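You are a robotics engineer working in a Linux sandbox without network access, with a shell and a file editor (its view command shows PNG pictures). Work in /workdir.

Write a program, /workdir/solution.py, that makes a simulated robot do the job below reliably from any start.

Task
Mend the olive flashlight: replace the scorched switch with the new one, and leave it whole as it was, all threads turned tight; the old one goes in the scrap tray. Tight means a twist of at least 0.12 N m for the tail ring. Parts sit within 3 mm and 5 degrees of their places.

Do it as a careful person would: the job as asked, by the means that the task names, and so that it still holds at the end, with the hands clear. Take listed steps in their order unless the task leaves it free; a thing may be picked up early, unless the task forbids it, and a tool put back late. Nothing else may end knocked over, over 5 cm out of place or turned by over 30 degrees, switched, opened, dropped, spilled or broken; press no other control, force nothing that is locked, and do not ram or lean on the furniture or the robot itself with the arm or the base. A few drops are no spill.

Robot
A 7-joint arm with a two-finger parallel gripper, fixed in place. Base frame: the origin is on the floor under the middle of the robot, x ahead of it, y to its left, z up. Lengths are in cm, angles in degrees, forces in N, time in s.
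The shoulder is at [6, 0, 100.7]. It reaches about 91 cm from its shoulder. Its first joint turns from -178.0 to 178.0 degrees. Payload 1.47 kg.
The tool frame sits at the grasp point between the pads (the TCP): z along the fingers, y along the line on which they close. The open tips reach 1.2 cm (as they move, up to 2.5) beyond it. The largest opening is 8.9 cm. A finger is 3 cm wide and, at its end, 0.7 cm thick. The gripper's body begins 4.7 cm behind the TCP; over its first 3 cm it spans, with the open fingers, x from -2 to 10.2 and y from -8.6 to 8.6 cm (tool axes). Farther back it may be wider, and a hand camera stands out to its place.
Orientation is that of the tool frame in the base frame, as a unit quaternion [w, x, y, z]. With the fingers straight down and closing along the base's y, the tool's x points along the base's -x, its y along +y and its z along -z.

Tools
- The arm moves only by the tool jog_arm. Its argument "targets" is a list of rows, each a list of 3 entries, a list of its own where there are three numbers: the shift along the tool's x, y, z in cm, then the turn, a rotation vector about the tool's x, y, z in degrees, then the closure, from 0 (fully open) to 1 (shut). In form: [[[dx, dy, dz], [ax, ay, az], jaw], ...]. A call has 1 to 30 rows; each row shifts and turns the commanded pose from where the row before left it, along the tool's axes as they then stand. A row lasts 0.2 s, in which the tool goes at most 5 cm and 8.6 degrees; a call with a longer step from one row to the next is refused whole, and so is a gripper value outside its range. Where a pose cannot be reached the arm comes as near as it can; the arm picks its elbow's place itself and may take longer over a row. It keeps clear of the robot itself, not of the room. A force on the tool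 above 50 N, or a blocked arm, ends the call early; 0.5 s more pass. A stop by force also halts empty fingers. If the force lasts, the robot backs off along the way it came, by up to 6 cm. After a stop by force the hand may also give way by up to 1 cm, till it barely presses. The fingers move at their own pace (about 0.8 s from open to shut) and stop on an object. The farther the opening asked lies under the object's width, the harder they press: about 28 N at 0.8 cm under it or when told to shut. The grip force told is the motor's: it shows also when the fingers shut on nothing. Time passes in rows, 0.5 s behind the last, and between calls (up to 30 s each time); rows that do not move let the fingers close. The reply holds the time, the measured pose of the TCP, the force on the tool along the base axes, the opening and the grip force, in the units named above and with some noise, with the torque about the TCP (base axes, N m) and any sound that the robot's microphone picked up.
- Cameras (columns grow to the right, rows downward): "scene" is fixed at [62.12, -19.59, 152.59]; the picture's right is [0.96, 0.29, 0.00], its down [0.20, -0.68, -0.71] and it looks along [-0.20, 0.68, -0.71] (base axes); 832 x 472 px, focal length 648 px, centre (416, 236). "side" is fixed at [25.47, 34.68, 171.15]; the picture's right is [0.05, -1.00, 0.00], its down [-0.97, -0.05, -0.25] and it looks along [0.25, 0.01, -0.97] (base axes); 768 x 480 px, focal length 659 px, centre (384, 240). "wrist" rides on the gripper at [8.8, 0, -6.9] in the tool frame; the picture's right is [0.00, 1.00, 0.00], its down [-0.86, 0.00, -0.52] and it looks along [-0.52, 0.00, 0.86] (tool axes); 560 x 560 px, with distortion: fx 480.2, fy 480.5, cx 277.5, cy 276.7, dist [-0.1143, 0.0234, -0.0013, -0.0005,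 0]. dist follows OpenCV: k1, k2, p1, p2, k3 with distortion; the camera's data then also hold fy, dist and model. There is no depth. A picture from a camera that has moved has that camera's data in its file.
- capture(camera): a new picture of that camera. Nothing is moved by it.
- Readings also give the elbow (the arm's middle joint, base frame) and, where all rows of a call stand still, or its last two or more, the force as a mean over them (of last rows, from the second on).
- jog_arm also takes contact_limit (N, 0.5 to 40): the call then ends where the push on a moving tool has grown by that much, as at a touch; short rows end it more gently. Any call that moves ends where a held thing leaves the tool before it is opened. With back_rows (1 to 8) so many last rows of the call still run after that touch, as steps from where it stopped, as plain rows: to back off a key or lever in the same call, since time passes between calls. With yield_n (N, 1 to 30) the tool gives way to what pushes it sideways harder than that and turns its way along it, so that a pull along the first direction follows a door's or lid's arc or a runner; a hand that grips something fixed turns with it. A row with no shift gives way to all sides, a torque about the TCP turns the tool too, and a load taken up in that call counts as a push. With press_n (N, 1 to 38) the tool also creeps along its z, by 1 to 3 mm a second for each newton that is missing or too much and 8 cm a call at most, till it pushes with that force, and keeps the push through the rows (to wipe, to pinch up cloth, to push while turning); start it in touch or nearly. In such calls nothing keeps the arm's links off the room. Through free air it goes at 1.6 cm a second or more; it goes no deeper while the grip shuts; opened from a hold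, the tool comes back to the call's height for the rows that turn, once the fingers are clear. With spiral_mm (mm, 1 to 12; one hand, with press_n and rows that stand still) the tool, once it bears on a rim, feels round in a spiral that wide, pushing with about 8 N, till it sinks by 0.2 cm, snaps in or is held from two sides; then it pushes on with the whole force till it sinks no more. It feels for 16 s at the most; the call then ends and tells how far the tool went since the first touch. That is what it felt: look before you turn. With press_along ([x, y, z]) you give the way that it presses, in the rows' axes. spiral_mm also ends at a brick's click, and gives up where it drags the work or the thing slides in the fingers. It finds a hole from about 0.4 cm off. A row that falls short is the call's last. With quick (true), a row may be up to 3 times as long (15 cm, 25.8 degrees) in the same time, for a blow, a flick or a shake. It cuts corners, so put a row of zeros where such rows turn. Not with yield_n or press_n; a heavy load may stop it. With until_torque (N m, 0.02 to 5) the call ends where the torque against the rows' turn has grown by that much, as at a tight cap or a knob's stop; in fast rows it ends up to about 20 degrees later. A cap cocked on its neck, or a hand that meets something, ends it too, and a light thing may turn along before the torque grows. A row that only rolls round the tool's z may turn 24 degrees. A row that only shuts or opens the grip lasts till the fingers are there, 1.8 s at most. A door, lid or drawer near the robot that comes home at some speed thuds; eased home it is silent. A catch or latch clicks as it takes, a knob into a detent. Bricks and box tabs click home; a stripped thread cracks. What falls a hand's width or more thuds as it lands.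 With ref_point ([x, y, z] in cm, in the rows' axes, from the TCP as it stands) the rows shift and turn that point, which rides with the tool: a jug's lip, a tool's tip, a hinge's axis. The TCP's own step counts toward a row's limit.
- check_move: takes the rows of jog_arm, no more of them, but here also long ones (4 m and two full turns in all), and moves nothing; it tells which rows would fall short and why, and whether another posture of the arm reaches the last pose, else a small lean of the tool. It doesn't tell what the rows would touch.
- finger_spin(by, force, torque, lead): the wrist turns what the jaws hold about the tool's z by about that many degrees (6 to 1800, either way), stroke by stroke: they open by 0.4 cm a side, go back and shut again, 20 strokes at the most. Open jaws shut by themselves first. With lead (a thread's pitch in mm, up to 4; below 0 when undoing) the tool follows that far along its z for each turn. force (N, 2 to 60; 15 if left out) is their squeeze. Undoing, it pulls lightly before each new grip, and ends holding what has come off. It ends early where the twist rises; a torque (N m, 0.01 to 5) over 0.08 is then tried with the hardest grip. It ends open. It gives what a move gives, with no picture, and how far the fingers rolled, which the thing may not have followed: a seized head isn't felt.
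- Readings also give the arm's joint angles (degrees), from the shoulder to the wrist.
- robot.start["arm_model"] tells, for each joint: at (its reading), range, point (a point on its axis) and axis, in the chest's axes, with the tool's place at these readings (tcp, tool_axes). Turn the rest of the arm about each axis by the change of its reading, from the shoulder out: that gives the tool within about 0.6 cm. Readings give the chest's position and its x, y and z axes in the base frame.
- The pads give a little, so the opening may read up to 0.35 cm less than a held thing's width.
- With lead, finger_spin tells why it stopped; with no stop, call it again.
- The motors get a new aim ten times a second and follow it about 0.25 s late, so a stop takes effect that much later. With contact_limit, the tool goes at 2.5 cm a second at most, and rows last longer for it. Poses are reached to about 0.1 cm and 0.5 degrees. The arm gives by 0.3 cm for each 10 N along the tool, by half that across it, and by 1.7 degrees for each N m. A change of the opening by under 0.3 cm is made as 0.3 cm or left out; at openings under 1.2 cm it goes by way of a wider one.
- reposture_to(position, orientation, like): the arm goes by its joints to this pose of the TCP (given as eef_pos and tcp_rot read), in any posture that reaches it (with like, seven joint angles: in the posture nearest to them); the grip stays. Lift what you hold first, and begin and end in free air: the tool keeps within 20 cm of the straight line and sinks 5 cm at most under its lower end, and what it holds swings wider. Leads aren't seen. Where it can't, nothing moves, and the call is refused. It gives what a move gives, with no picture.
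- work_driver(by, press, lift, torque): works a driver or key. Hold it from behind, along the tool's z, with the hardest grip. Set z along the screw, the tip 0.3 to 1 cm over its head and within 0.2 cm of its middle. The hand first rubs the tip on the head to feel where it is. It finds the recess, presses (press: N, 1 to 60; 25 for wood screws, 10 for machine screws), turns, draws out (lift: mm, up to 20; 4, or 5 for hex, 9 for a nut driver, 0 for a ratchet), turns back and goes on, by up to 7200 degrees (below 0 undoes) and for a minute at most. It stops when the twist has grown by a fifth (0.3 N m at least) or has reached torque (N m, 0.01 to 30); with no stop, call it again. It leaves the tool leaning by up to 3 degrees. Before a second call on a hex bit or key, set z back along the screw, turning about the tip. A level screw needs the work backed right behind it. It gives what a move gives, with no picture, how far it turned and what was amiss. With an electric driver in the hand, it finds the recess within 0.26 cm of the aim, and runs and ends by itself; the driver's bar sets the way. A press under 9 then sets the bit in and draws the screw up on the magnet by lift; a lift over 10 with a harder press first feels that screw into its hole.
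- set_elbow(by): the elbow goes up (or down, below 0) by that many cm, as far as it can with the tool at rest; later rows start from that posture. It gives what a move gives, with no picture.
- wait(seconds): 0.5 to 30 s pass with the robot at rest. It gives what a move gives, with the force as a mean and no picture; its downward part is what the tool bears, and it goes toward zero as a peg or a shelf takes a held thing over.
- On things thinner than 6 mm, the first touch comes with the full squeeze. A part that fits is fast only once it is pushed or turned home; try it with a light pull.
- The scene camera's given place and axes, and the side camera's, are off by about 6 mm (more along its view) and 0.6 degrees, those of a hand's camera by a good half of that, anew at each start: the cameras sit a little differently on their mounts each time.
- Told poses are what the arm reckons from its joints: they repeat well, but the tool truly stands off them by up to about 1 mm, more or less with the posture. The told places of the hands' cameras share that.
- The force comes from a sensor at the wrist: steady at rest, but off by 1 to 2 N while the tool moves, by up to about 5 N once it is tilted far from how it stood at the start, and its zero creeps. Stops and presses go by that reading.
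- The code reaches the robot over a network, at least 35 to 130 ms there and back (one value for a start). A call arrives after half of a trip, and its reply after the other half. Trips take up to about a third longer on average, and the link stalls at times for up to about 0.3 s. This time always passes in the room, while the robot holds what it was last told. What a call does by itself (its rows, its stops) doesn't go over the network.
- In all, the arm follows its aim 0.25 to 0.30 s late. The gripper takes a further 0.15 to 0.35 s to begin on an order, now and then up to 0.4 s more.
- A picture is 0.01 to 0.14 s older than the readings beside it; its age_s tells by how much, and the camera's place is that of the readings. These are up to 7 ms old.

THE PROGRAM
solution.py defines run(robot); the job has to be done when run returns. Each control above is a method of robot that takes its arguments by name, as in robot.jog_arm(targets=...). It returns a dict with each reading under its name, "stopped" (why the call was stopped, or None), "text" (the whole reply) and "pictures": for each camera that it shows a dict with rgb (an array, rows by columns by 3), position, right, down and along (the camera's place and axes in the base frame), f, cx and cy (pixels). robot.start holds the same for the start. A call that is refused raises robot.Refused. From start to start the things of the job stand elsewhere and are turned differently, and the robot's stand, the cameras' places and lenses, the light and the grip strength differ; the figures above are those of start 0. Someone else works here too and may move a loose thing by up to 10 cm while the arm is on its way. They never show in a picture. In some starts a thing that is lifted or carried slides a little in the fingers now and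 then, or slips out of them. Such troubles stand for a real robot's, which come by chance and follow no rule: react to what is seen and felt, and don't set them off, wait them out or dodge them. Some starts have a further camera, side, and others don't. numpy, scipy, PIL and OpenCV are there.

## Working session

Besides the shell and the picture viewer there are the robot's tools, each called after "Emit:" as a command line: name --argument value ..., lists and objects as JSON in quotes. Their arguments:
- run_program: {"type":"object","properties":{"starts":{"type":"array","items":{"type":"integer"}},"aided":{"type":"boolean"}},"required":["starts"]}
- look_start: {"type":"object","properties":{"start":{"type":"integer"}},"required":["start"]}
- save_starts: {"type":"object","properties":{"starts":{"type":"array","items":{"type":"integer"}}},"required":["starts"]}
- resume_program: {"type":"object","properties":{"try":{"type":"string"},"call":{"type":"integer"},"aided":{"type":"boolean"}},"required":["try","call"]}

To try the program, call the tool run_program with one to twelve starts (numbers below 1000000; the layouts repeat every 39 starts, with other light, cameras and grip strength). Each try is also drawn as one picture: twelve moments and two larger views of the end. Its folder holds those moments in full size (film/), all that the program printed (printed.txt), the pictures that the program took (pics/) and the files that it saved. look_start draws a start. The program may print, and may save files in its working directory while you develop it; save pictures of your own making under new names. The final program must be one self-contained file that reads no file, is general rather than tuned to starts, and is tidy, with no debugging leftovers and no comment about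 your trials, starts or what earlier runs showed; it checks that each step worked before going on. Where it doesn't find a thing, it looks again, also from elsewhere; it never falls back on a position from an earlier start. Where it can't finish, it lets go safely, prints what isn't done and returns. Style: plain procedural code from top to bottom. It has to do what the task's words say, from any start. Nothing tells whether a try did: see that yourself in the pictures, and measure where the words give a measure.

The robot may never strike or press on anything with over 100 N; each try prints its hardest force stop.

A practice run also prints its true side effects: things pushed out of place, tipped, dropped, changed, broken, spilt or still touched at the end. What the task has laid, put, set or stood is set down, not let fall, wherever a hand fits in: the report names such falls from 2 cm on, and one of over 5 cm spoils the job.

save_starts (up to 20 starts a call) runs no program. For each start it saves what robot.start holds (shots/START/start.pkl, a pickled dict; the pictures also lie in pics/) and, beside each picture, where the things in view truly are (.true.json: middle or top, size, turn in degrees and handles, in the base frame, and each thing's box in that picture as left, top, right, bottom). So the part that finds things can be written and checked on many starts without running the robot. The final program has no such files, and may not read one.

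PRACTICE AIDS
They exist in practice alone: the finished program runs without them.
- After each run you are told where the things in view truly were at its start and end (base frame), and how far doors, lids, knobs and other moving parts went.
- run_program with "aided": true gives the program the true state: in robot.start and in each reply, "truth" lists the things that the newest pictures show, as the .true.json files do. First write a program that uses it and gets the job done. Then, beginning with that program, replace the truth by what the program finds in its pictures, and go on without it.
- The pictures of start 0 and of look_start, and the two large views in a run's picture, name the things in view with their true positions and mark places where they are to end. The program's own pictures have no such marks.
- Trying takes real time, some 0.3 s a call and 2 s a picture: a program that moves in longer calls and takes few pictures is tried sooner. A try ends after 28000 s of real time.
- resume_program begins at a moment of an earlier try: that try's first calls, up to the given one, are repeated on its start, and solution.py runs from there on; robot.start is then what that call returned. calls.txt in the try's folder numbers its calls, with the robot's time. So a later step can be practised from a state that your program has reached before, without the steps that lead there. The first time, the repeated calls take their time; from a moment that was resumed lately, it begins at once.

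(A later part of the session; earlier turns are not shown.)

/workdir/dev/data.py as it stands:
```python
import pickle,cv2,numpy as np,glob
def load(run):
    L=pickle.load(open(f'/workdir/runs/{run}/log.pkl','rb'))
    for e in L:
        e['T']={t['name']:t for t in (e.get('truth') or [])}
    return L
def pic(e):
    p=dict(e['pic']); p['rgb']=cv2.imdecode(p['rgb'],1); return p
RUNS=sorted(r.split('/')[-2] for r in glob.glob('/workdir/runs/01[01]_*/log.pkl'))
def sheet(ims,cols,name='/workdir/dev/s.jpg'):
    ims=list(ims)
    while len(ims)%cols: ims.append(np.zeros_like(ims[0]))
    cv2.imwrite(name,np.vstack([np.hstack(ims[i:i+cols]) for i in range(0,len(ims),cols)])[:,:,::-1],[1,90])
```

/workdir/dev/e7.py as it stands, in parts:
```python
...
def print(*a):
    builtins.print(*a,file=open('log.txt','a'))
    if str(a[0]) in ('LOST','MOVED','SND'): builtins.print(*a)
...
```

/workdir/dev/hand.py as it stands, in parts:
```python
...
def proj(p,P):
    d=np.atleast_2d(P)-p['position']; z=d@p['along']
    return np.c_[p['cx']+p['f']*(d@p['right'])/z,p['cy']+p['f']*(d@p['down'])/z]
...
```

View /workdir/dev/s.jpg

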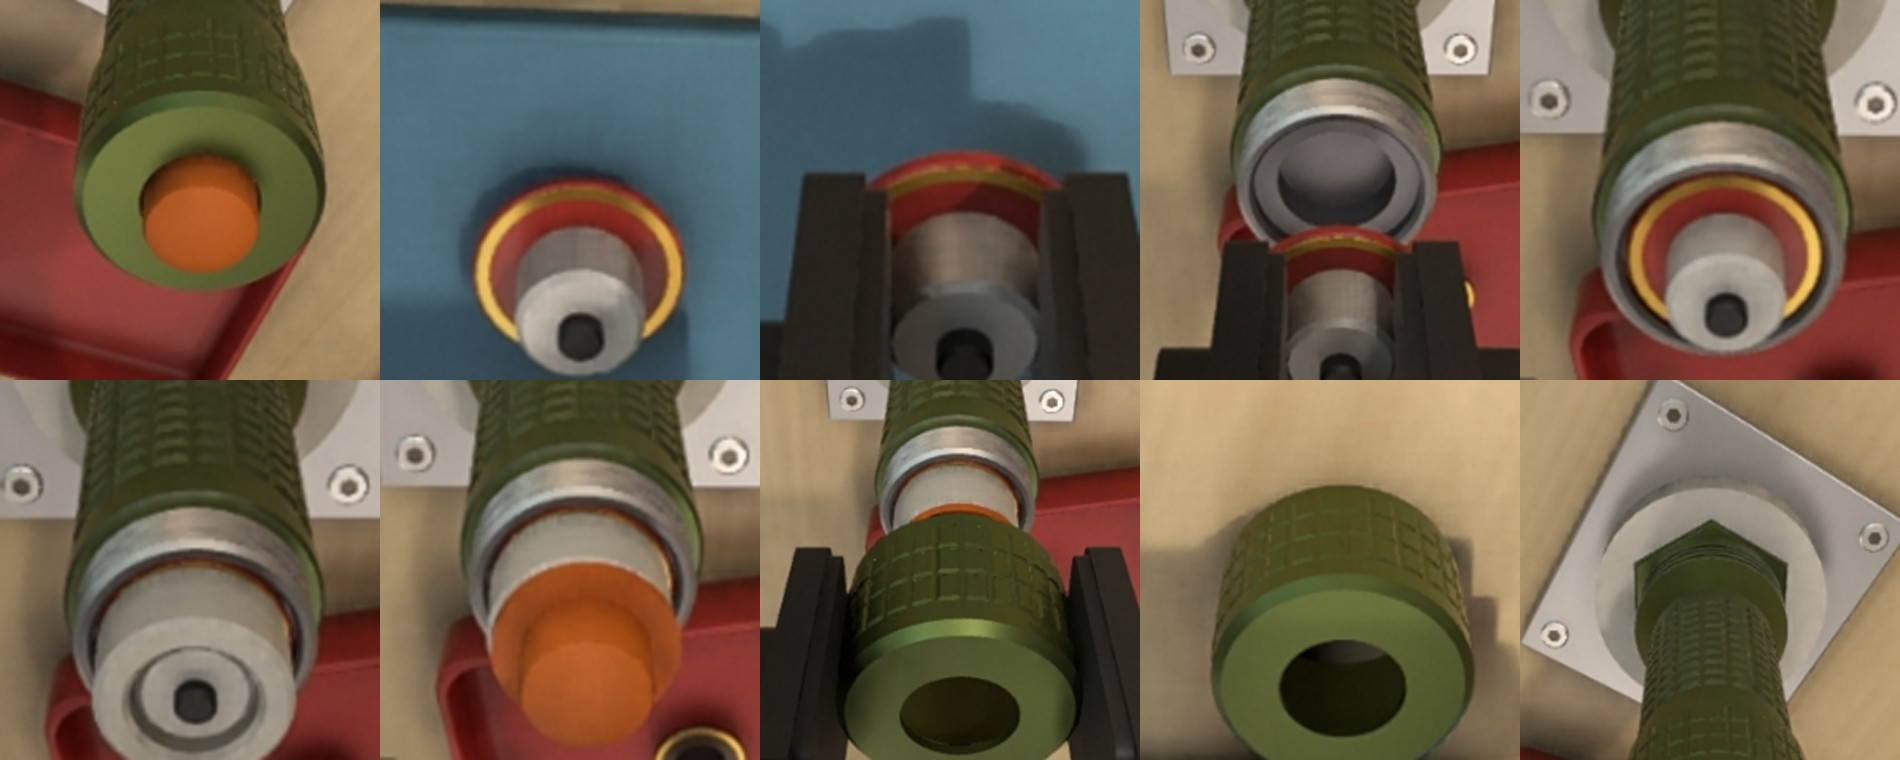

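```bash
cd /workdir; cat > dev/vis.py <<'E'
import cv2
import numpy as np
from scipy.spatial.transform import Rotation

UP = np.array([0.0, 0.0, 1.0])

def unit(v):
    return np.asarray(v, float) / max(np.linalg.norm(v), 1e-9)

def turn(rotvec):
    return Rotation.from_rotvec(rotvec).as_matrix()

def frame_of(axis):
    side = unit(np.cross((0, 1, 0) if abs(axis[2]) > 0.9 else UP, axis))
    return np.column_stack([side, np.cross(axis, side), axis])

def tip_reach(opening):
    return float(np.interp(opening, [0, 1.5, 3, 4, 5, 7, 8.9], [2.42, 2.52, 2.48, 2.4, 2.28, 1.85, 1.23]))

def camera(pic, shift=np.zeros(6)):
    axes = pic["axes"]
    return pic["eye"] + axes @ shift[:3], axes @ turn(shift[3:])

def project(pic, points, shift=None):
    eye, axes = (pic["eye"], pic["axes"]) if shift is None else camera(pic, shift)
    p = (points - eye) @ axes
    depth = np.maximum(p[..., 2], 0.5)
    x, y = np.clip(p[..., 0] / depth, -1.2, 1.2), np.clip(p[..., 1] / depth, -1.2, 1.2)
    k1, k2, p1, p2, k3 = pic["dist"]
    r2 = x * x + y * y
    gain = 1 + r2 * (k1 + r2 * (k2 + r2 * k3))
    u = x * gain + 2 * p1 * x * y + p2 * (r2 + 2 * x * x)
    v = y * gain + 2 * p2 * x * y + p1 * (r2 + 2 * y * y)
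    return np.stack([u, v], -1) * pic["focal"] + pic["centre"]

def sample(image, pixels):
    flat = np.ascontiguousarray(pixels.reshape(pixels.shape[0], -1, 2), np.float32)
    values = cv2.remap(image, flat, None, cv2.INTER_LINEAR, borderMode=cv2.BORDER_REPLICATE)
    return values.reshape(pixels.shape[:-1] + image.shape[2:])

def in_picture(pic, pixels, margin=3):
    rows, columns = pic["rgb"].shape[:2]
    return ((pixels > margin) & (pixels < (columns - margin, rows - margin))).all(-1)

def behind_body(body, points, eye):
    shape, foot, axis = body
    frame = frame_of(axis)
    p, d = (points - foot) @ frame, (eye - points) @ frame
    d[:, 2] += 1e-9
    nearest = -(p[:, :2] * d[:, :2]).sum(1) / ((d[:, :2] ** 2).sum(1) + 1e-9)
    hidden = np.zeros(len(points), bool)
    for outer, inner, low, high, _ in shape:
        if high - low < 0.04: continue
        ends = (np.array([[low + 0.015], [high - 0.015]]) - p[:, 2]) / d[:, 2]
        first, last = np.maximum(ends.min(0), 0), ends.max(0)
        t = np.stack([np.clip(nearest, first, last), first, last])
        radius = np.hypot(p[:, 0] + t * d[:, 0], p[:, 1] + t * d[:, 1])
        hidden |= (first < last) & (radius[0] < outer - 0.015) & (radius.max(0) > inner + 0.015)
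    return hidden

def behind_fingers(pic, points):
    hidden = np.zeros(len(points), bool)
    if "tool" not in pic:
        return hidden
    place, axes, opening = pic["tool"]
    p, d = (points - place) @ axes, (pic["eye"] - points) @ axes + 1e-9
    gap, tip = opening / 2 - 0.08, tip_reach(opening) + 0.12
    for low, high in (((-1.6, gap, -3), (1.62, gap + 0.95, tip)), ((-1.6, gap, -3), (1.62, gap + 1.5, tip - 1.3)),
                      ((-1.7, gap + 0.2, -6), (1.7, gap + 6, tip - 3.0))):
        for side in ((1, 1, 1), (1, -1, 1)):
            a, b = (low - p * side) / (d * side), (high - p * side) / (d * side)
            hidden |= np.maximum(np.minimum(a, b).max(1), 0) < np.maximum(a, b).min(1)
    return hidden

def in_view(pic, points, bodies):
    seen = in_picture(pic, project(pic, points)) & ~behind_fingers(pic, points)
    for body in bodies:
        seen &= ~behind_body(body, points, pic["eye"])
    return seen

def edge_points(body, eye, ids=False):
    shape, foot, axis = body
    frame = frame_of(axis)
    e = (eye - foot) @ frame
    rows = []
    for k,(outer, inner, low, high, _) in enumerate(shape):
        for j,radius in enumerate((outer, inner) if inner else (outer,)):
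            angles = np.linspace(0, 2 * np.pi, int(radius * 36) + 8, endpoint=False)
            for m,s in enumerate({low, high} if not ids else ((low,high) if high>low else (low,))):
                rows += [(radius, a, s, 0, k,j,m) for a in angles]
        if np.hypot(e[0], e[1]) > outer:
            half = np.arccos(outer / np.hypot(e[0], e[1]))
            for a in np.arctan2(e[1], e[0]) + np.array([-half, half]):
                rows += [(outer, a, s, 1, k,0,2) for s in np.arange(low + 0.1, high - 0.05, 0.15)]
    rows=np.array(rows)
    radius, a, s, straight = rows.T[:4]
    points = np.column_stack([radius * np.cos(a), radius * np.sin(a), s])
    tangents = np.column_stack([-np.sin(a) * (1 - straight), np.cos(a) * (1 - straight), straight])
    if ids: return foot + points @ frame.T, tangents @ frame.T, rows
    return foot + points @ frame.T, tangents @ frame.T

MIX = np.array([[1 / 3, 1 / 3, 1 / 3], [0.9, -0.9, 0], [0.45, 0.45, -0.9]], np.float32).T

def match_edges(pic, points, tangents, span):
    pixels = project(pic, points)
    along = project(pic, points + 0.01 * tangents) - pixels
    normals = along[:, ::-1] * (1, -1) / (np.linalg.norm(along, axis=1, keepdims=True) + 1e-9)
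    steps = np.arange(-np.ceil(span) - 2, np.ceil(span) + 2.1, 0.5)
    profile = sample(pic["mixed"], pixels[:, None] + steps[:, None] * normals[:, None])
    slope = np.linalg.norm(profile[:, 2:] - profile[:, :-2], axis=2)
    steps = steps[2:-2]
    before, middle, after = slope[:, :-2], slope[:, 1:-1], slope[:, 2:]
    strength = middle / (profile[:, 2:-2, 0] + 30)
    strength = strength ** 2 / (strength ** 2 + 0.04 ** 2)
    merit = (middle >= before) & (middle >= after)
    merit = merit * strength * np.exp(-0.5 * (steps / (0.6 * span)) ** 2)
    row, best = np.arange(len(points)), merit.argmax(1)
    a, b, c = before[row, best], middle[row, best], after[row, best]
    offset = steps[best] + 0.5 * np.clip((c - a) / (2 * (2 * b - a - c) + 1e-6), -0.5, 0.5)
    return pixels + offset[:, None] * normals, normals, strength[row, best] * (merit[row, best] > 0), offset

def make_pic(p, tool=None, shift=np.zeros(6)):
    rgb = cv2.GaussianBlur(np.asarray(p["rgb"], np.float32), (0, 0), 0.7)
    pic = dict(rgb=rgb, mixed=rgb @ MIX, eye=np.array(p["position"], float),
               axes=np.column_stack([p["right"], p["down"], p["along"]]), dist=p.get("dist", np.zeros(5)),
               focal=np.array([p["f"], p.get("fy", p["f"])]), centre=np.array([p["cx"], p["cy"]]))
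    pic["eye"], pic["axes"] = camera(pic, shift)
    if tool: pic["tool"] = tool
    return pic

def moved(body, change):
    shape, foot, axis = body
    middle = foot + axis * (shape[0][2] + shape[-1][3]) / 2
    rotation = turn(frame_of(axis)[:, :2] @ change[3:5])
    return rotation, middle + change[:3] - rotation @ middle

def fit(pics, body, spread, others=(), spans=(0.3, 0.2, 0.12, 0.07, 0.05), camera_spread=None):
    sigma = np.array(list(spread) + list(camera_spread if camera_spread is not None else []), float)
    x = np.zeros(len(sigma))
    start = body
    for span in spans:
        rotation, shift = moved(start, x)
        body = (start[0], rotation @ start[1] + shift, rotation @ start[2])
        matches = []
        for pic in pics:
            now = dict(pic)
            if len(x) > 5:
                now["eye"], now["axes"] = camera(pic, x[5:])
            points, tangents = edge_points(body, now["eye"])
            seen = in_view(now, points, (body, *others))
            if seen.sum() < 10: continue
            reach = max(1.5, span * pic["focal"][0] / np.linalg.norm(body[1] - pic["eye"]))
            matches.append((pic, (points[seen] - shift) @ rotation, reach, *match_edges(now, points[seen], tangents[seen], reach)))
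        if not matches: return body, 0, x
        def misses(x):
            rotation, shift = moved(start, x)
            return np.concatenate([((project(pic, points @ rotation.T + shift, x[5:] if len(x) > 5 else None) - found) * normals).sum(1)
                                   for pic, points, _, found, normals, _, _ in matches])
        strength = np.concatenate([m[5] for m in matches])
        scale = np.concatenate([np.full(len(m[1]), 0.4 * m[2]) for m in matches])
        miss = misses(x)
        slopes = np.column_stack([(misses(x + step) - miss) / 1e-4 for step in 1e-4 * np.eye(len(x))])
        step = np.zeros(len(x))
        for _ in range(4):
            weight = 0.1 * strength / (1 + ((miss + slopes @ step) / scale) ** 2)
            step = -np.linalg.solve((slopes.T * weight) @ slopes + np.diag(sigma ** -2), (slopes.T * weight) @ miss + x / sigma ** 2)
        x = x + step
    rotation, shift = moved(start, x)
    support = np.mean(strength * np.exp(-0.5 * (miss + slopes @ step) ** 2))
    return (start[0], rotation @ start[1] + shift, rotation @ start[2]), support, x

def draw(pic, bodies, centre=None, R=70, S=380):
    c = project(pic, (bodies[0][1]+bodies[0][2]*(bodies[0][0][0][2]+bodies[0][0][-1][3])/2)[None])[0] if centre is None else centre
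    k = S / (2 * R)
    M = np.array([[k, 0, S / 2 - k * c[0]], [0, k, S / 2 - k * c[1]]])
    im = cv2.warpAffine(pic["rgb"].clip(0,255).astype('u1'), M, (S, S), flags=cv2.INTER_CUBIC)
    for b in bodies:
        P, _ = edge_points(b, pic["eye"]); P = P[in_view(pic, P, bodies)]
        for u in project(pic, P) @ M[:, :2].T + M[:, 2]:
            cv2.circle(im, tuple((u * 16).astype(int)), 14, (0, 255, 255), -1, cv2.LINE_AA, 4)
    return im

RING = [(1.8, 1.52, 0, 2.3, "olive"), (1.62, 0.875, 2.3, 2.5, "olive")]
BOOT = [(0.7, 0, 0, 0.2, "orange"), (1.14, 0, 0.2, 0.36, "orange"), (0.76, 0, 0.36, 1.5, "orange")]
SPACER = [(1.15, 0.78, 0, 1.2, "white")]
SWITCH = [(0.55, 0, 0, 0.6, None), (1.2, 0, 0.6, 0.76, "red"), (1.12, 0.98, 0.76, 0.76, None), (0.68, 0, 0.76, 1.8, "white"), (0.22, 0, 1.8, 2.06, "dark")]
NECK = [(1.62, 0, -0.5, 0, "olive"), (1.48, 0, 0, 0.3, None), (1.48, 0.85, 0.3, 0.6, None), (1.48, 1.28, 0.6, 0.9, None)]
TAIL = [(1.8, 0, 0.9, 2.3, "olive"), (1.62, 0, 2.3, 2.5, "olive"), (0.76, 0, 2.5, 3.3, "orange")]
E
cat > dev/t1.py <<'E'
import sys; sys.path.insert(0,'/workdir/dev')
from data import *; from vis import *
import time
np.set_printoptions(precision=3,suppress=True,linewidth=150)
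CAL={}
for run in RUNS:
    L=load(run); E=[e for e in L if e['tag'] in('cal',)]
    c=np.array(E[0]['T']['tail ring']['centre']); c[2]=87.88
    pics=[make_pic(pic(e),(*e['pose'],e['opening'])) for e in E]
    t=time.time()
    b,s,x=fit(pics,(TAIL,c,UP),(0.5,0.5,0.001,0.001,0.001),spans=(0.7,0.6,0.5,0.4,0.3,0.2,0.12,0.07,0.05),camera_spread=(.4,.4,.5,.006,.006,.006))
    print(run,b[1]-c,round(s,2),x[5:8],np.degrees(x[8:]),round(time.time()-t,2)); CAL[run]=x[5:]
pickle.dump(CAL,open('dev/cal.pkl','wb'))
run='010_start15'; L=load(run); ims=[]
def P(t,k=0):
    e=[e for e in L if e['tag']==t][k]; return make_pic(pic(e),(*e['pose'],e['opening']),CAL[run]),e['T']
def B(shape,T,n,z=None):
    c=np.array(T[n]['centre']); c[2]=T[n]['foot_top_z'][0] if z is None else z; return (shape,c,UP)
for t,k,sh,n,z,R in [('cal',0,TAIL,'tail ring',87.88,80),('pre:new switch',0,SWITCH,'new switch',None,55),('lift:new switch',0,SWITCH,'new switch',None,65),('low:new switch',0,NECK,'olive flashlight',87.88,65),('pre:switch spacer',1,SPACER,'switch spacer',None,55),('lift:switch spacer',1,SPACER,'switch spacer',None,65),('pre:switch boot',1,BOOT,'switch boot',None,55),('lift:switch boot',1,BOOT,'switch boot',None,65),('pre:tail ring',0,RING,'tail ring',None,80),('low:tail ring',1,RING,'tail ring',None,105)]:
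    p,T=P(t,k); b0=B(sh,T,n,z); b,s,x=fit([p],b0,(.3,.3,.03,.01,.01)); print(t,x,round(s,2)); ims.append(draw(p,[b],R=R))
sheet(ims,5)
E
python3 dev/t1.py
```

```text
010_start0 [-0.035 -0.095  0.   ] 0.52 [-0.182  0.548  0.524] [-0.169 -0.045 -0.004] 0.08
010_start10 [-0.037 -0.181  0.   ] 0.62 [-0.105  0.157  0.422] [-0.018 -0.058 -0.002] 0.07
010_start15 [-0.021 -0.05   0.   ] 0.45 [-0.166 -0.194  0.309] [ 0.221 -0.033  0.002] 0.08
010_start18 [-0.097 -0.077 -0.   ] 0.51 [-0.025  0.022 -0.066] [ 0.126 -0.115 -0.068] 0.08
010_start6 [-0.091 -0.027 -0.   ] 0.54 [-0.201  0.229 -0.264] [-0.002 -0.06  -0.012] 0.08
010_start9 [-0.067  0.038  0.   ] 0.44 [-0.121 -0.116  0.283] [ 0.183 -0.03  -0.002] 0.08
011_start46 [0.031 0.092 0.   ] 0.52 [-0.185 -0.067  0.112] [ 0.11  -0.009  0.014] 0.08
011_start55 [-0.076 -0.116 -0.   ] 0.59 [ 0.249  0.048 -0.086] [-0.063  0.015 -0.025] 0.08
011_start58 [-0.082  0.06  -0.   ] 0.55 [ 0.104  0.029 -0.24 ] [ 0.047  0.023 -0.   ] 0.08
011_start62 [ 0.017 -0.093  0.   ] 0.49 [-0.123  0.089  0.458] [ 0.071 -0.006  0.017] 0.08
011_start63 [ 0.019 -0.023 -0.   ] 0.53 [-0.164  0.368  0.354] [-0.071 -0.056 -0.01 ] 0.09
011_start65 [ 0.016  0.14  -0.   ] 0.49 [-0.103  0.194 -0.684] [-0.023 -0.024  0.006] 0.09
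011_start67 [ 0.053  0.061 -0.   ] 0.51 [ 0.233 -0.257 -0.551] [ 0.097  0.025 -0.011] 0.08
011_start69 [-0.011 -0.133  0.   ] 0.44 [ 0.083 -0.019  0.143] [ 0.122  0.014 -0.003] 0.08
011_start70 [ 0.08   0.048 -0.   ] 0.52 [-0.214  0.138 -0.335] [ 0.04  -0.029  0.011] 0.08
011_start74 [-0.115 -0.03   0.   ] 0.48 [ 0.102 -0.128  0.848] [ 0.144  0.018 -0.005] 0.09
cal [ 0.059 -0.064 -0.003 -0.001  0.001] 0.55
pre:new switch [ 0.094 -0.068  0.    -0.    -0.001] 0.56
lift:new switch [ 0.053 -0.064  0.001  0.    -0.   ] 0.54
low:new switch [-0.051 -0.046 -0.002 -0.001 -0.001] 0.49
pre:switch spacer [ 0.008 -0.027 -0.002 -0.     0.001] 0.42
lift:switch spacer [-0.002 -0.054 -0.001 -0.001 -0.002] 0.3
pre:switch boot [ 0.033 -0.042 -0.001 -0.001 -0.001] 0.45
lift:switch boot [ 0.06  -0.062  0.001  0.    -0.   ] 0.47
pre:tail ring [ 0.076 -0.105 -0.014  0.     0.   ] 0.53
low:tail ring [-0.001 -0.004 -0.024  0.003  0.006] 0.44
```

View /workdir/dev/s.jpg

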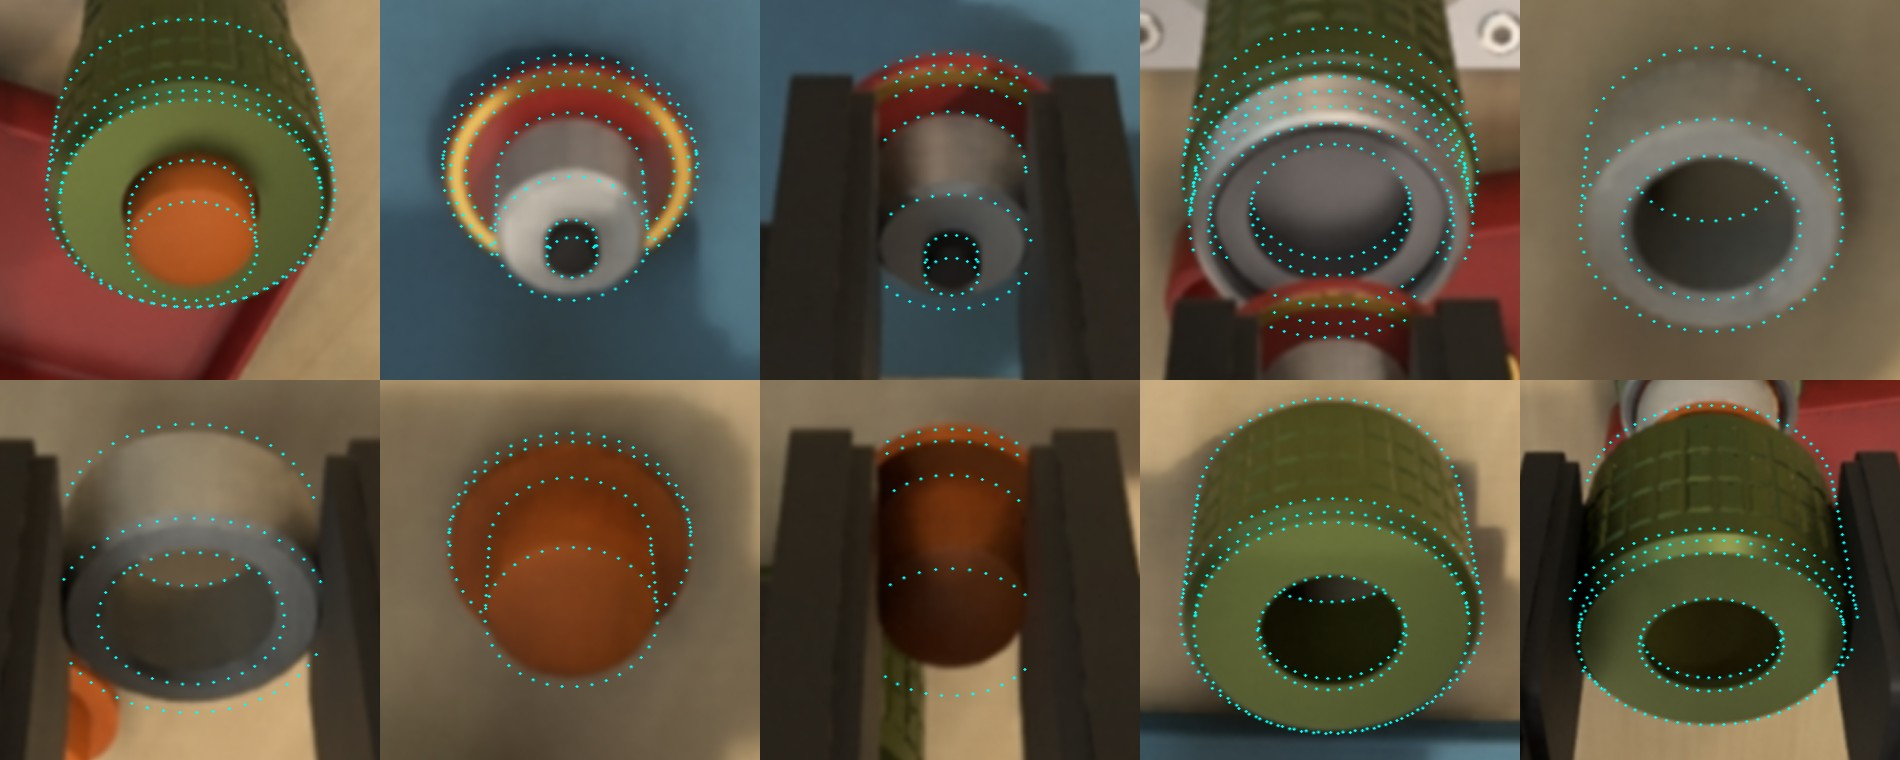

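```bash
cd /workdir; ls; ls dev runs | head -80; cat dev/lib0.py; cat dev/vis.py
```

```text
dev
pics
runs
shots
solution.py
start0
dev:
c.jpg
cal.pkl
crops.py
data.py
e1.py
e2.py
e3.py
e4.py
e5.py
e6.py
e7.py
hand.py
lib0.py
m0.jpg
m1.jpg
m2.jpg
m3.jpg
mont.py
s.jpg
sheet.py
slides.py
t1.py
vis.py

runs:
003_start0
004_start0
005_start0
006_start0
007_start0
008_start0
009_start0
010_start0
010_start10
010_start15
010_start18
010_start6
010_start9
011_start46
011_start55
011_start58
011_start62
011_start63
011_start65
011_start67
011_start69
011_start70
011_start74
import numpy as np, cv2, pickle
from scipy.spatial.transform import Rotation as Rot
S={}
def note(r):
    S['r']=r
    return r
def pose():
    r=S['r']; q=r['tcp_rot']
    return np.array(r['eef_pos'],float), Rot.from_quat([q[1],q[2],q[3],q[0]]).as_matrix()
def down(az,tilt=0.0):
    a=np.radians(az)
    x=np.array([np.cos(a),np.sin(a),0]); z=np.array([0,0,-1.]); y=np.cross(z,x)
    return np.column_stack([x,y,z])@Rot.from_euler('y',tilt,degrees=True).as_matrix()
def jawof(w): return float(np.clip(1-w/8.9,0,1))
def rows_to(p,R,jaw,step=4.5,turn=8.0):
    p0,R0=pose()
    rv=Rot.from_matrix(R0.T@R).as_rotvec()
    n=int(max(1,np.ceil(np.linalg.norm(p-p0)/step),np.ceil(np.degrees(np.linalg.norm(rv))/turn)))
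    rows=[]
    for i in range(n):
        Ri=R0@Rot.from_rotvec(rv*i/n).as_matrix()
        rows.append([list(map(float,Ri.T@(p-p0)/n)),list(map(float,np.degrees(rv)/n)),jaw])
    return rows
def go(robot,p,R=None,jaw=None,step=4.5,**k):
    if R is None: R=pose()[1]
    if jaw is None: jaw=S['jaw']
    S['jaw']=jaw
    rows=rows_to(np.array(p,float),R,jaw,step)
    for i in range(0,len(rows),30):
        r=note(robot.jog_arm(targets=rows[i:i+30],**k))
        if r['stopped']: break
    show('go',r)
    return r
def grip(robot,w):
    S['jaw']=jawof(w)
    r=note(robot.jog_arm(targets=[[[0,0,0],[0,0,0],S['jaw']]]))
    show('grip',r); return r
def show(t,r):
    print(t,r['time_s'],r['eef_pos'],r['tcp_rot'],'F',r['contact_force'],'M',r['moment'],'op',r['opening'],r['finger_force'],'j',r['joint angles'],'stop',r['stopped'],list(r.get('pictures',{})))
def truth(r):
    return {t['name']:t for t in r.get('truth',[])}
def ptruth(r):
    for n,t in truth(r).items():
        if any(k in n for k in ['switch','ring','flash','wash','spac']) and 'solder' not in n: print('   ',n,t.get('centre'),t.get('size'),t.get('yaw'),t.get('tilt'),t.get('foot_top_z'))
def cap(robot,c='wrist'):
    r=robot.capture(camera=c); ptruth(r); return r
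def reach(w): return float(np.interp(w,[0,1.3,1.8,2.4,3,3.6,4,5,7,8.9],[2.42,2.5,2.52,2.5,2.48,2.44,2.4,2.28,1.85,1.23]))
def fine(robot,p,R):
    r=go(robot,p,R,step=1.0)
    for i in range(2):
        if np.linalg.norm(pose()[0]-p)<0.04: break
        r=go(robot,p,R)
    return r
def view(robot,c,az,tilt,d=7.0):
    R=down(az,tilt)
    go(robot,np.array(c)-R[:,2]*d,R); return cap(robot)
import cv2
import numpy as np
from scipy.spatial.transform import Rotation

UP = np.array([0.0, 0.0, 1.0])

def unit(v):
    return np.asarray(v, float) / max(np.linalg.norm(v), 1e-9)

def turn(rotvec):
    return Rotation.from_rotvec(rotvec).as_matrix()

def frame_of(axis):
    side = unit(np.cross((0, 1, 0) if abs(axis[2]) > 0.9 else UP, axis))
    return np.column_stack([side, np.cross(axis, side), axis])

def tip_reach(opening):
    return float(np.interp(opening, [0, 1.5, 3, 4, 5, 7, 8.9], [2.42, 2.52, 2.48, 2.4, 2.28, 1.85, 1.23]))

def camera(pic, shift=np.zeros(6)):
    axes = pic["axes"]
    return pic["eye"] + axes @ shift[:3], axes @ turn(shift[3:])

def project(pic, points, shift=None):
    eye, axes = (pic["eye"], pic["axes"]) if shift is None else camera(pic, shift)
    p = (points - eye) @ axes
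    depth = np.maximum(p[..., 2], 0.5)
    x, y = np.clip(p[..., 0] / depth, -1.2, 1.2), np.clip(p[..., 1] / depth, -1.2, 1.2)
    k1, k2, p1, p2, k3 = pic["dist"]
    r2 = x * x + y * y
    gain = 1 + r2 * (k1 + r2 * (k2 + r2 * k3))
    u = x * gain + 2 * p1 * x * y + p2 * (r2 + 2 * x * x)
    v = y * gain + 2 * p2 * x * y + p1 * (r2 + 2 * y * y)
    return np.stack([u, v], -1) * pic["focal"] + pic["centre"]

def sample(image, pixels):
    flat = np.ascontiguousarray(pixels.reshape(pixels.shape[0], -1, 2), np.float32)
    values = cv2.remap(image, flat, None, cv2.INTER_LINEAR, borderMode=cv2.BORDER_REPLICATE)
    return values.reshape(pixels.shape[:-1] + image.shape[2:])

def in_picture(pic, pixels, margin=3):
    rows, columns = pic["rgb"].shape[:2]
    return ((pixels > margin) & (pixels < (columns - margin, rows - margin))).all(-1)

def behind_body(body, points, eye):
    shape, foot, axis = body
    frame = frame_of(axis)
    p, d = (points - foot) @ frame, (eye - points) @ frame
    d[:, 2] += 1e-9
    nearest = -(p[:, :2] * d[:, :2]).sum(1) / ((d[:, :2] ** 2).sum(1) + 1e-9)
    hidden = np.zeros(len(points), bool)
    for outer, inner, low, high, _ in shape:
        if high - low < 0.04: continue
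        ends = (np.array([[low + 0.015], [high - 0.015]]) - p[:, 2]) / d[:, 2]
        first, last = np.maximum(ends.min(0), 0), ends.max(0)
        t = np.stack([np.clip(nearest, first, last), first, last])
        radius = np.hypot(p[:, 0] + t * d[:, 0], p[:, 1] + t * d[:, 1])
        hidden |= (first < last) & (radius[0] < outer - 0.015) & (radius.max(0) > inner + 0.015)
    return hidden

def behind_fingers(pic, points):
    hidden = np.zeros(len(points), bool)
    if "tool" not in pic:
        return hidden
    place, axes, opening = pic["tool"]
    p, d = (points - place) @ axes, (pic["eye"] - points) @ axes + 1e-9
    gap, tip = opening / 2 - 0.08, tip_reach(opening) + 0.12
    for low, high in (((-1.6, gap, -3), (1.62, gap + 0.95, tip)), ((-1.6, gap, -3), (1.62, gap + 1.5, tip - 1.3)),
                      ((-1.7, gap + 0.2, -6), (1.7, gap + 6, tip - 3.0))):
        for side in ((1, 1, 1), (1, -1, 1)):
            a, b = (low - p * side) / (d * side), (high - p * side) / (d * side)
            hidden |= np.maximum(np.minimum(a, b).max(1), 0) < np.maximum(a, b).min(1)
    return hidden

def in_view(pic, points, bodies):
    seen = in_picture(pic, project(pic, points)) & ~behind_fingers(pic, points)
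    for body in bodies:
        seen &= ~behind_body(body, points, pic["eye"])
    return seen

def edge_points(body, eye, ids=False):
    shape, foot, axis = body
    frame = frame_of(axis)
    e = (eye - foot) @ frame
    rows = []
    for k,(outer, inner, low, high, _) in enumerate(shape):
        for j,radius in enumerate((outer, inner) if inner else (outer,)):
            angles = np.linspace(0, 2 * np.pi, int(radius * 36) + 8, endpoint=False)
            for m,s in enumerate({low, high} if not ids else ((low,high) if high>low else (low,))):
                rows += [(radius, a, s, 0, k,j,m) for a in angles]
        if np.hypot(e[0], e[1]) > outer:
            half = np.arccos(outer / np.hypot(e[0], e[1]))
            for a in np.arctan2(e[1], e[0]) + np.array([-half, half]):
                rows += [(outer, a, s, 1, k,0,2) for s in np.arange(low + 0.1, high - 0.05, 0.15)]
    rows=np.array(rows)
    radius, a, s, straight = rows.T[:4]
    points = np.column_stack([radius * np.cos(a), radius * np.sin(a), s])
    tangents = np.column_stack([-np.sin(a) * (1 - straight), np.cos(a) * (1 - straight), straight])
    if ids: return foot + points @ frame.T, tangents @ frame.T, rows
    return foot + points @ frame.T, tangents @ frame.T

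MIX = np.array([[1 / 3, 1 / 3, 1 / 3], [0.9, -0.9, 0], [0.45, 0.45, -0.9]], np.float32).T

def match_edges(pic, points, tangents, span):
    pixels = project(pic, points)
    along = project(pic, points + 0.01 * tangents) - pixels
    normals = along[:, ::-1] * (1, -1) / (np.linalg.norm(along, axis=1, keepdims=True) + 1e-9)
    steps = np.arange(-np.ceil(span) - 2, np.ceil(span) + 2.1, 0.5)
    profile = sample(pic["mixed"], pixels[:, None] + steps[:, None] * normals[:, None])
    slope = np.linalg.norm(profile[:, 2:] - profile[:, :-2], axis=2)
    steps = steps[2:-2]
    before, middle, after = slope[:, :-2], slope[:, 1:-1], slope[:, 2:]
    strength = middle / (profile[:, 2:-2, 0] + 30)
    strength = strength ** 2 / (strength ** 2 + 0.04 ** 2)
    merit = (middle >= before) & (middle >= after)
    merit = merit * strength * np.exp(-0.5 * (steps / (0.6 * span)) ** 2)
    row, best = np.arange(len(points)), merit.argmax(1)
    a, b, c = before[row, best], middle[row, best], after[row, best]
    offset = steps[best] + 0.5 * np.clip((c - a) / (2 * (2 * b - a - c) + 1e-6), -0.5, 0.5)
    return pixels + offset[:, None] * normals, normals, strength[row, best] * (merit[row, best] > 0), offset

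def make_pic(p, tool=None, shift=np.zeros(6)):
    rgb = cv2.GaussianBlur(np.asarray(p["rgb"], np.float32), (0, 0), 0.7)
    pic = dict(rgb=rgb, mixed=rgb @ MIX, eye=np.array(p["position"], float),
               axes=np.column_stack([p["right"], p["down"], p["along"]]), dist=p.get("dist", np.zeros(5)),
               focal=np.array([p["f"], p.get("fy", p["f"])]), centre=np.array([p["cx"], p["cy"]]))
    pic["eye"], pic["axes"] = camera(pic, shift)
    if tool: pic["tool"] = tool
    return pic

def moved(body, change):
    shape, foot, axis = body
    middle = foot + axis * (shape[0][2] + shape[-1][3]) / 2
    rotation = turn(frame_of(axis)[:, :2] @ change[3:5])
    return rotation, middle + change[:3] - rotation @ middle

def fit(pics, body, spread, others=(), spans=(0.3, 0.2, 0.12, 0.07, 0.05), camera_spread=None):
    sigma = np.array(list(spread) + list(camera_spread if camera_spread is not None else []), float)
    x = np.zeros(len(sigma))
    start = body
    for span in spans:
        rotation, shift = moved(start, x)
        body = (start[0], rotation @ start[1] + shift, rotation @ start[2])
        matches = []
        for pic in pics:
            now = dict(pic)
            if len(x) > 5:
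                now["eye"], now["axes"] = camera(pic, x[5:])
            points, tangents = edge_points(body, now["eye"])
            seen = in_view(now, points, (body, *others))
            if seen.sum() < 10: continue
            reach = max(1.5, span * pic["focal"][0] / np.linalg.norm(body[1] - pic["eye"]))
            matches.append((pic, (points[seen] - shift) @ rotation, reach, *match_edges(now, points[seen], tangents[seen], reach)))
        if not matches: return body, 0, x
        def misses(x):
            rotation, shift = moved(start, x)
            return np.concatenate([((project(pic, points @ rotation.T + shift, x[5:] if len(x) > 5 else None) - found) * normals).sum(1)
                                   for pic, points, _, found, normals, _, _ in matches])
        strength = np.concatenate([m[5] for m in matches])
        scale = np.concatenate([np.full(len(m[1]), 0.4 * m[2]) for m in matches])
        miss = misses(x)
        slopes = np.column_stack([(misses(x + step) - miss) / 1e-4 for step in 1e-4 * np.eye(len(x))])
        step = np.zeros(len(x))
        for _ in range(4):
            weight = 0.1 * strength / (1 + ((miss + slopes @ step) / scale) ** 2)
            step = -np.linalg.solve((slopes.T * weight) @ slopes + np.diag(sigma ** -2), (slopes.T * weight) @ miss + x / sigma ** 2)
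        x = x + step
    rotation, shift = moved(start, x)
    support = np.mean(strength * np.exp(-0.5 * (miss + slopes @ step) ** 2))
    return (start[0], rotation @ start[1] + shift, rotation @ start[2]), support, x

def draw(pic, bodies, centre=None, R=70, S=380):
    c = project(pic, (bodies[0][1]+bodies[0][2]*(bodies[0][0][0][2]+bodies[0][0][-1][3])/2)[None])[0] if centre is None else centre
    k = S / (2 * R)
    M = np.array([[k, 0, S / 2 - k * c[0]], [0, k, S / 2 - k * c[1]]])
    im = cv2.warpAffine(pic["rgb"].clip(0,255).astype('u1'), M, (S, S), flags=cv2.INTER_CUBIC)
    for b in bodies:
        P, _ = edge_points(b, pic["eye"]); P = P[in_view(pic, P, bodies)]
        for u in project(pic, P) @ M[:, :2].T + M[:, 2]:
            cv2.circle(im, tuple((u * 16).astype(int)), 14, (0, 255, 255), -1, cv2.LINE_AA, 4)
    return im

RING = [(1.8, 1.52, 0, 2.3, "olive"), (1.62, 0.875, 2.3, 2.5, "olive")]
BOOT = [(0.7, 0, 0, 0.2, "orange"), (1.14, 0, 0.2, 0.36, "orange"), (0.76, 0, 0.36, 1.5, "orange")]
SPACER = [(1.15, 0.78, 0, 1.2, "white")]
SWITCH = [(0.55, 0, 0, 0.6, None), (1.2, 0, 0.6, 0.76, "red"), (1.12, 0.98, 0.76, 0.76, None), (0.68, 0, 0.76, 1.8, "white"), (0.22, 0, 1.8, 2.06, "dark")]
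NECK = [(1.62, 0, -0.5, 0, "olive"), (1.48, 0, 0, 0.3, None), (1.48, 0.85, 0.3, 0.6, None), (1.48, 1.28, 0.6, 0.9, None)]
TAIL = [(1.8, 0, 0.9, 2.3, "olive"), (1.62, 0, 2.3, 2.5, "olive"), (0.76, 0, 2.5, 3.3, "orange")]
```

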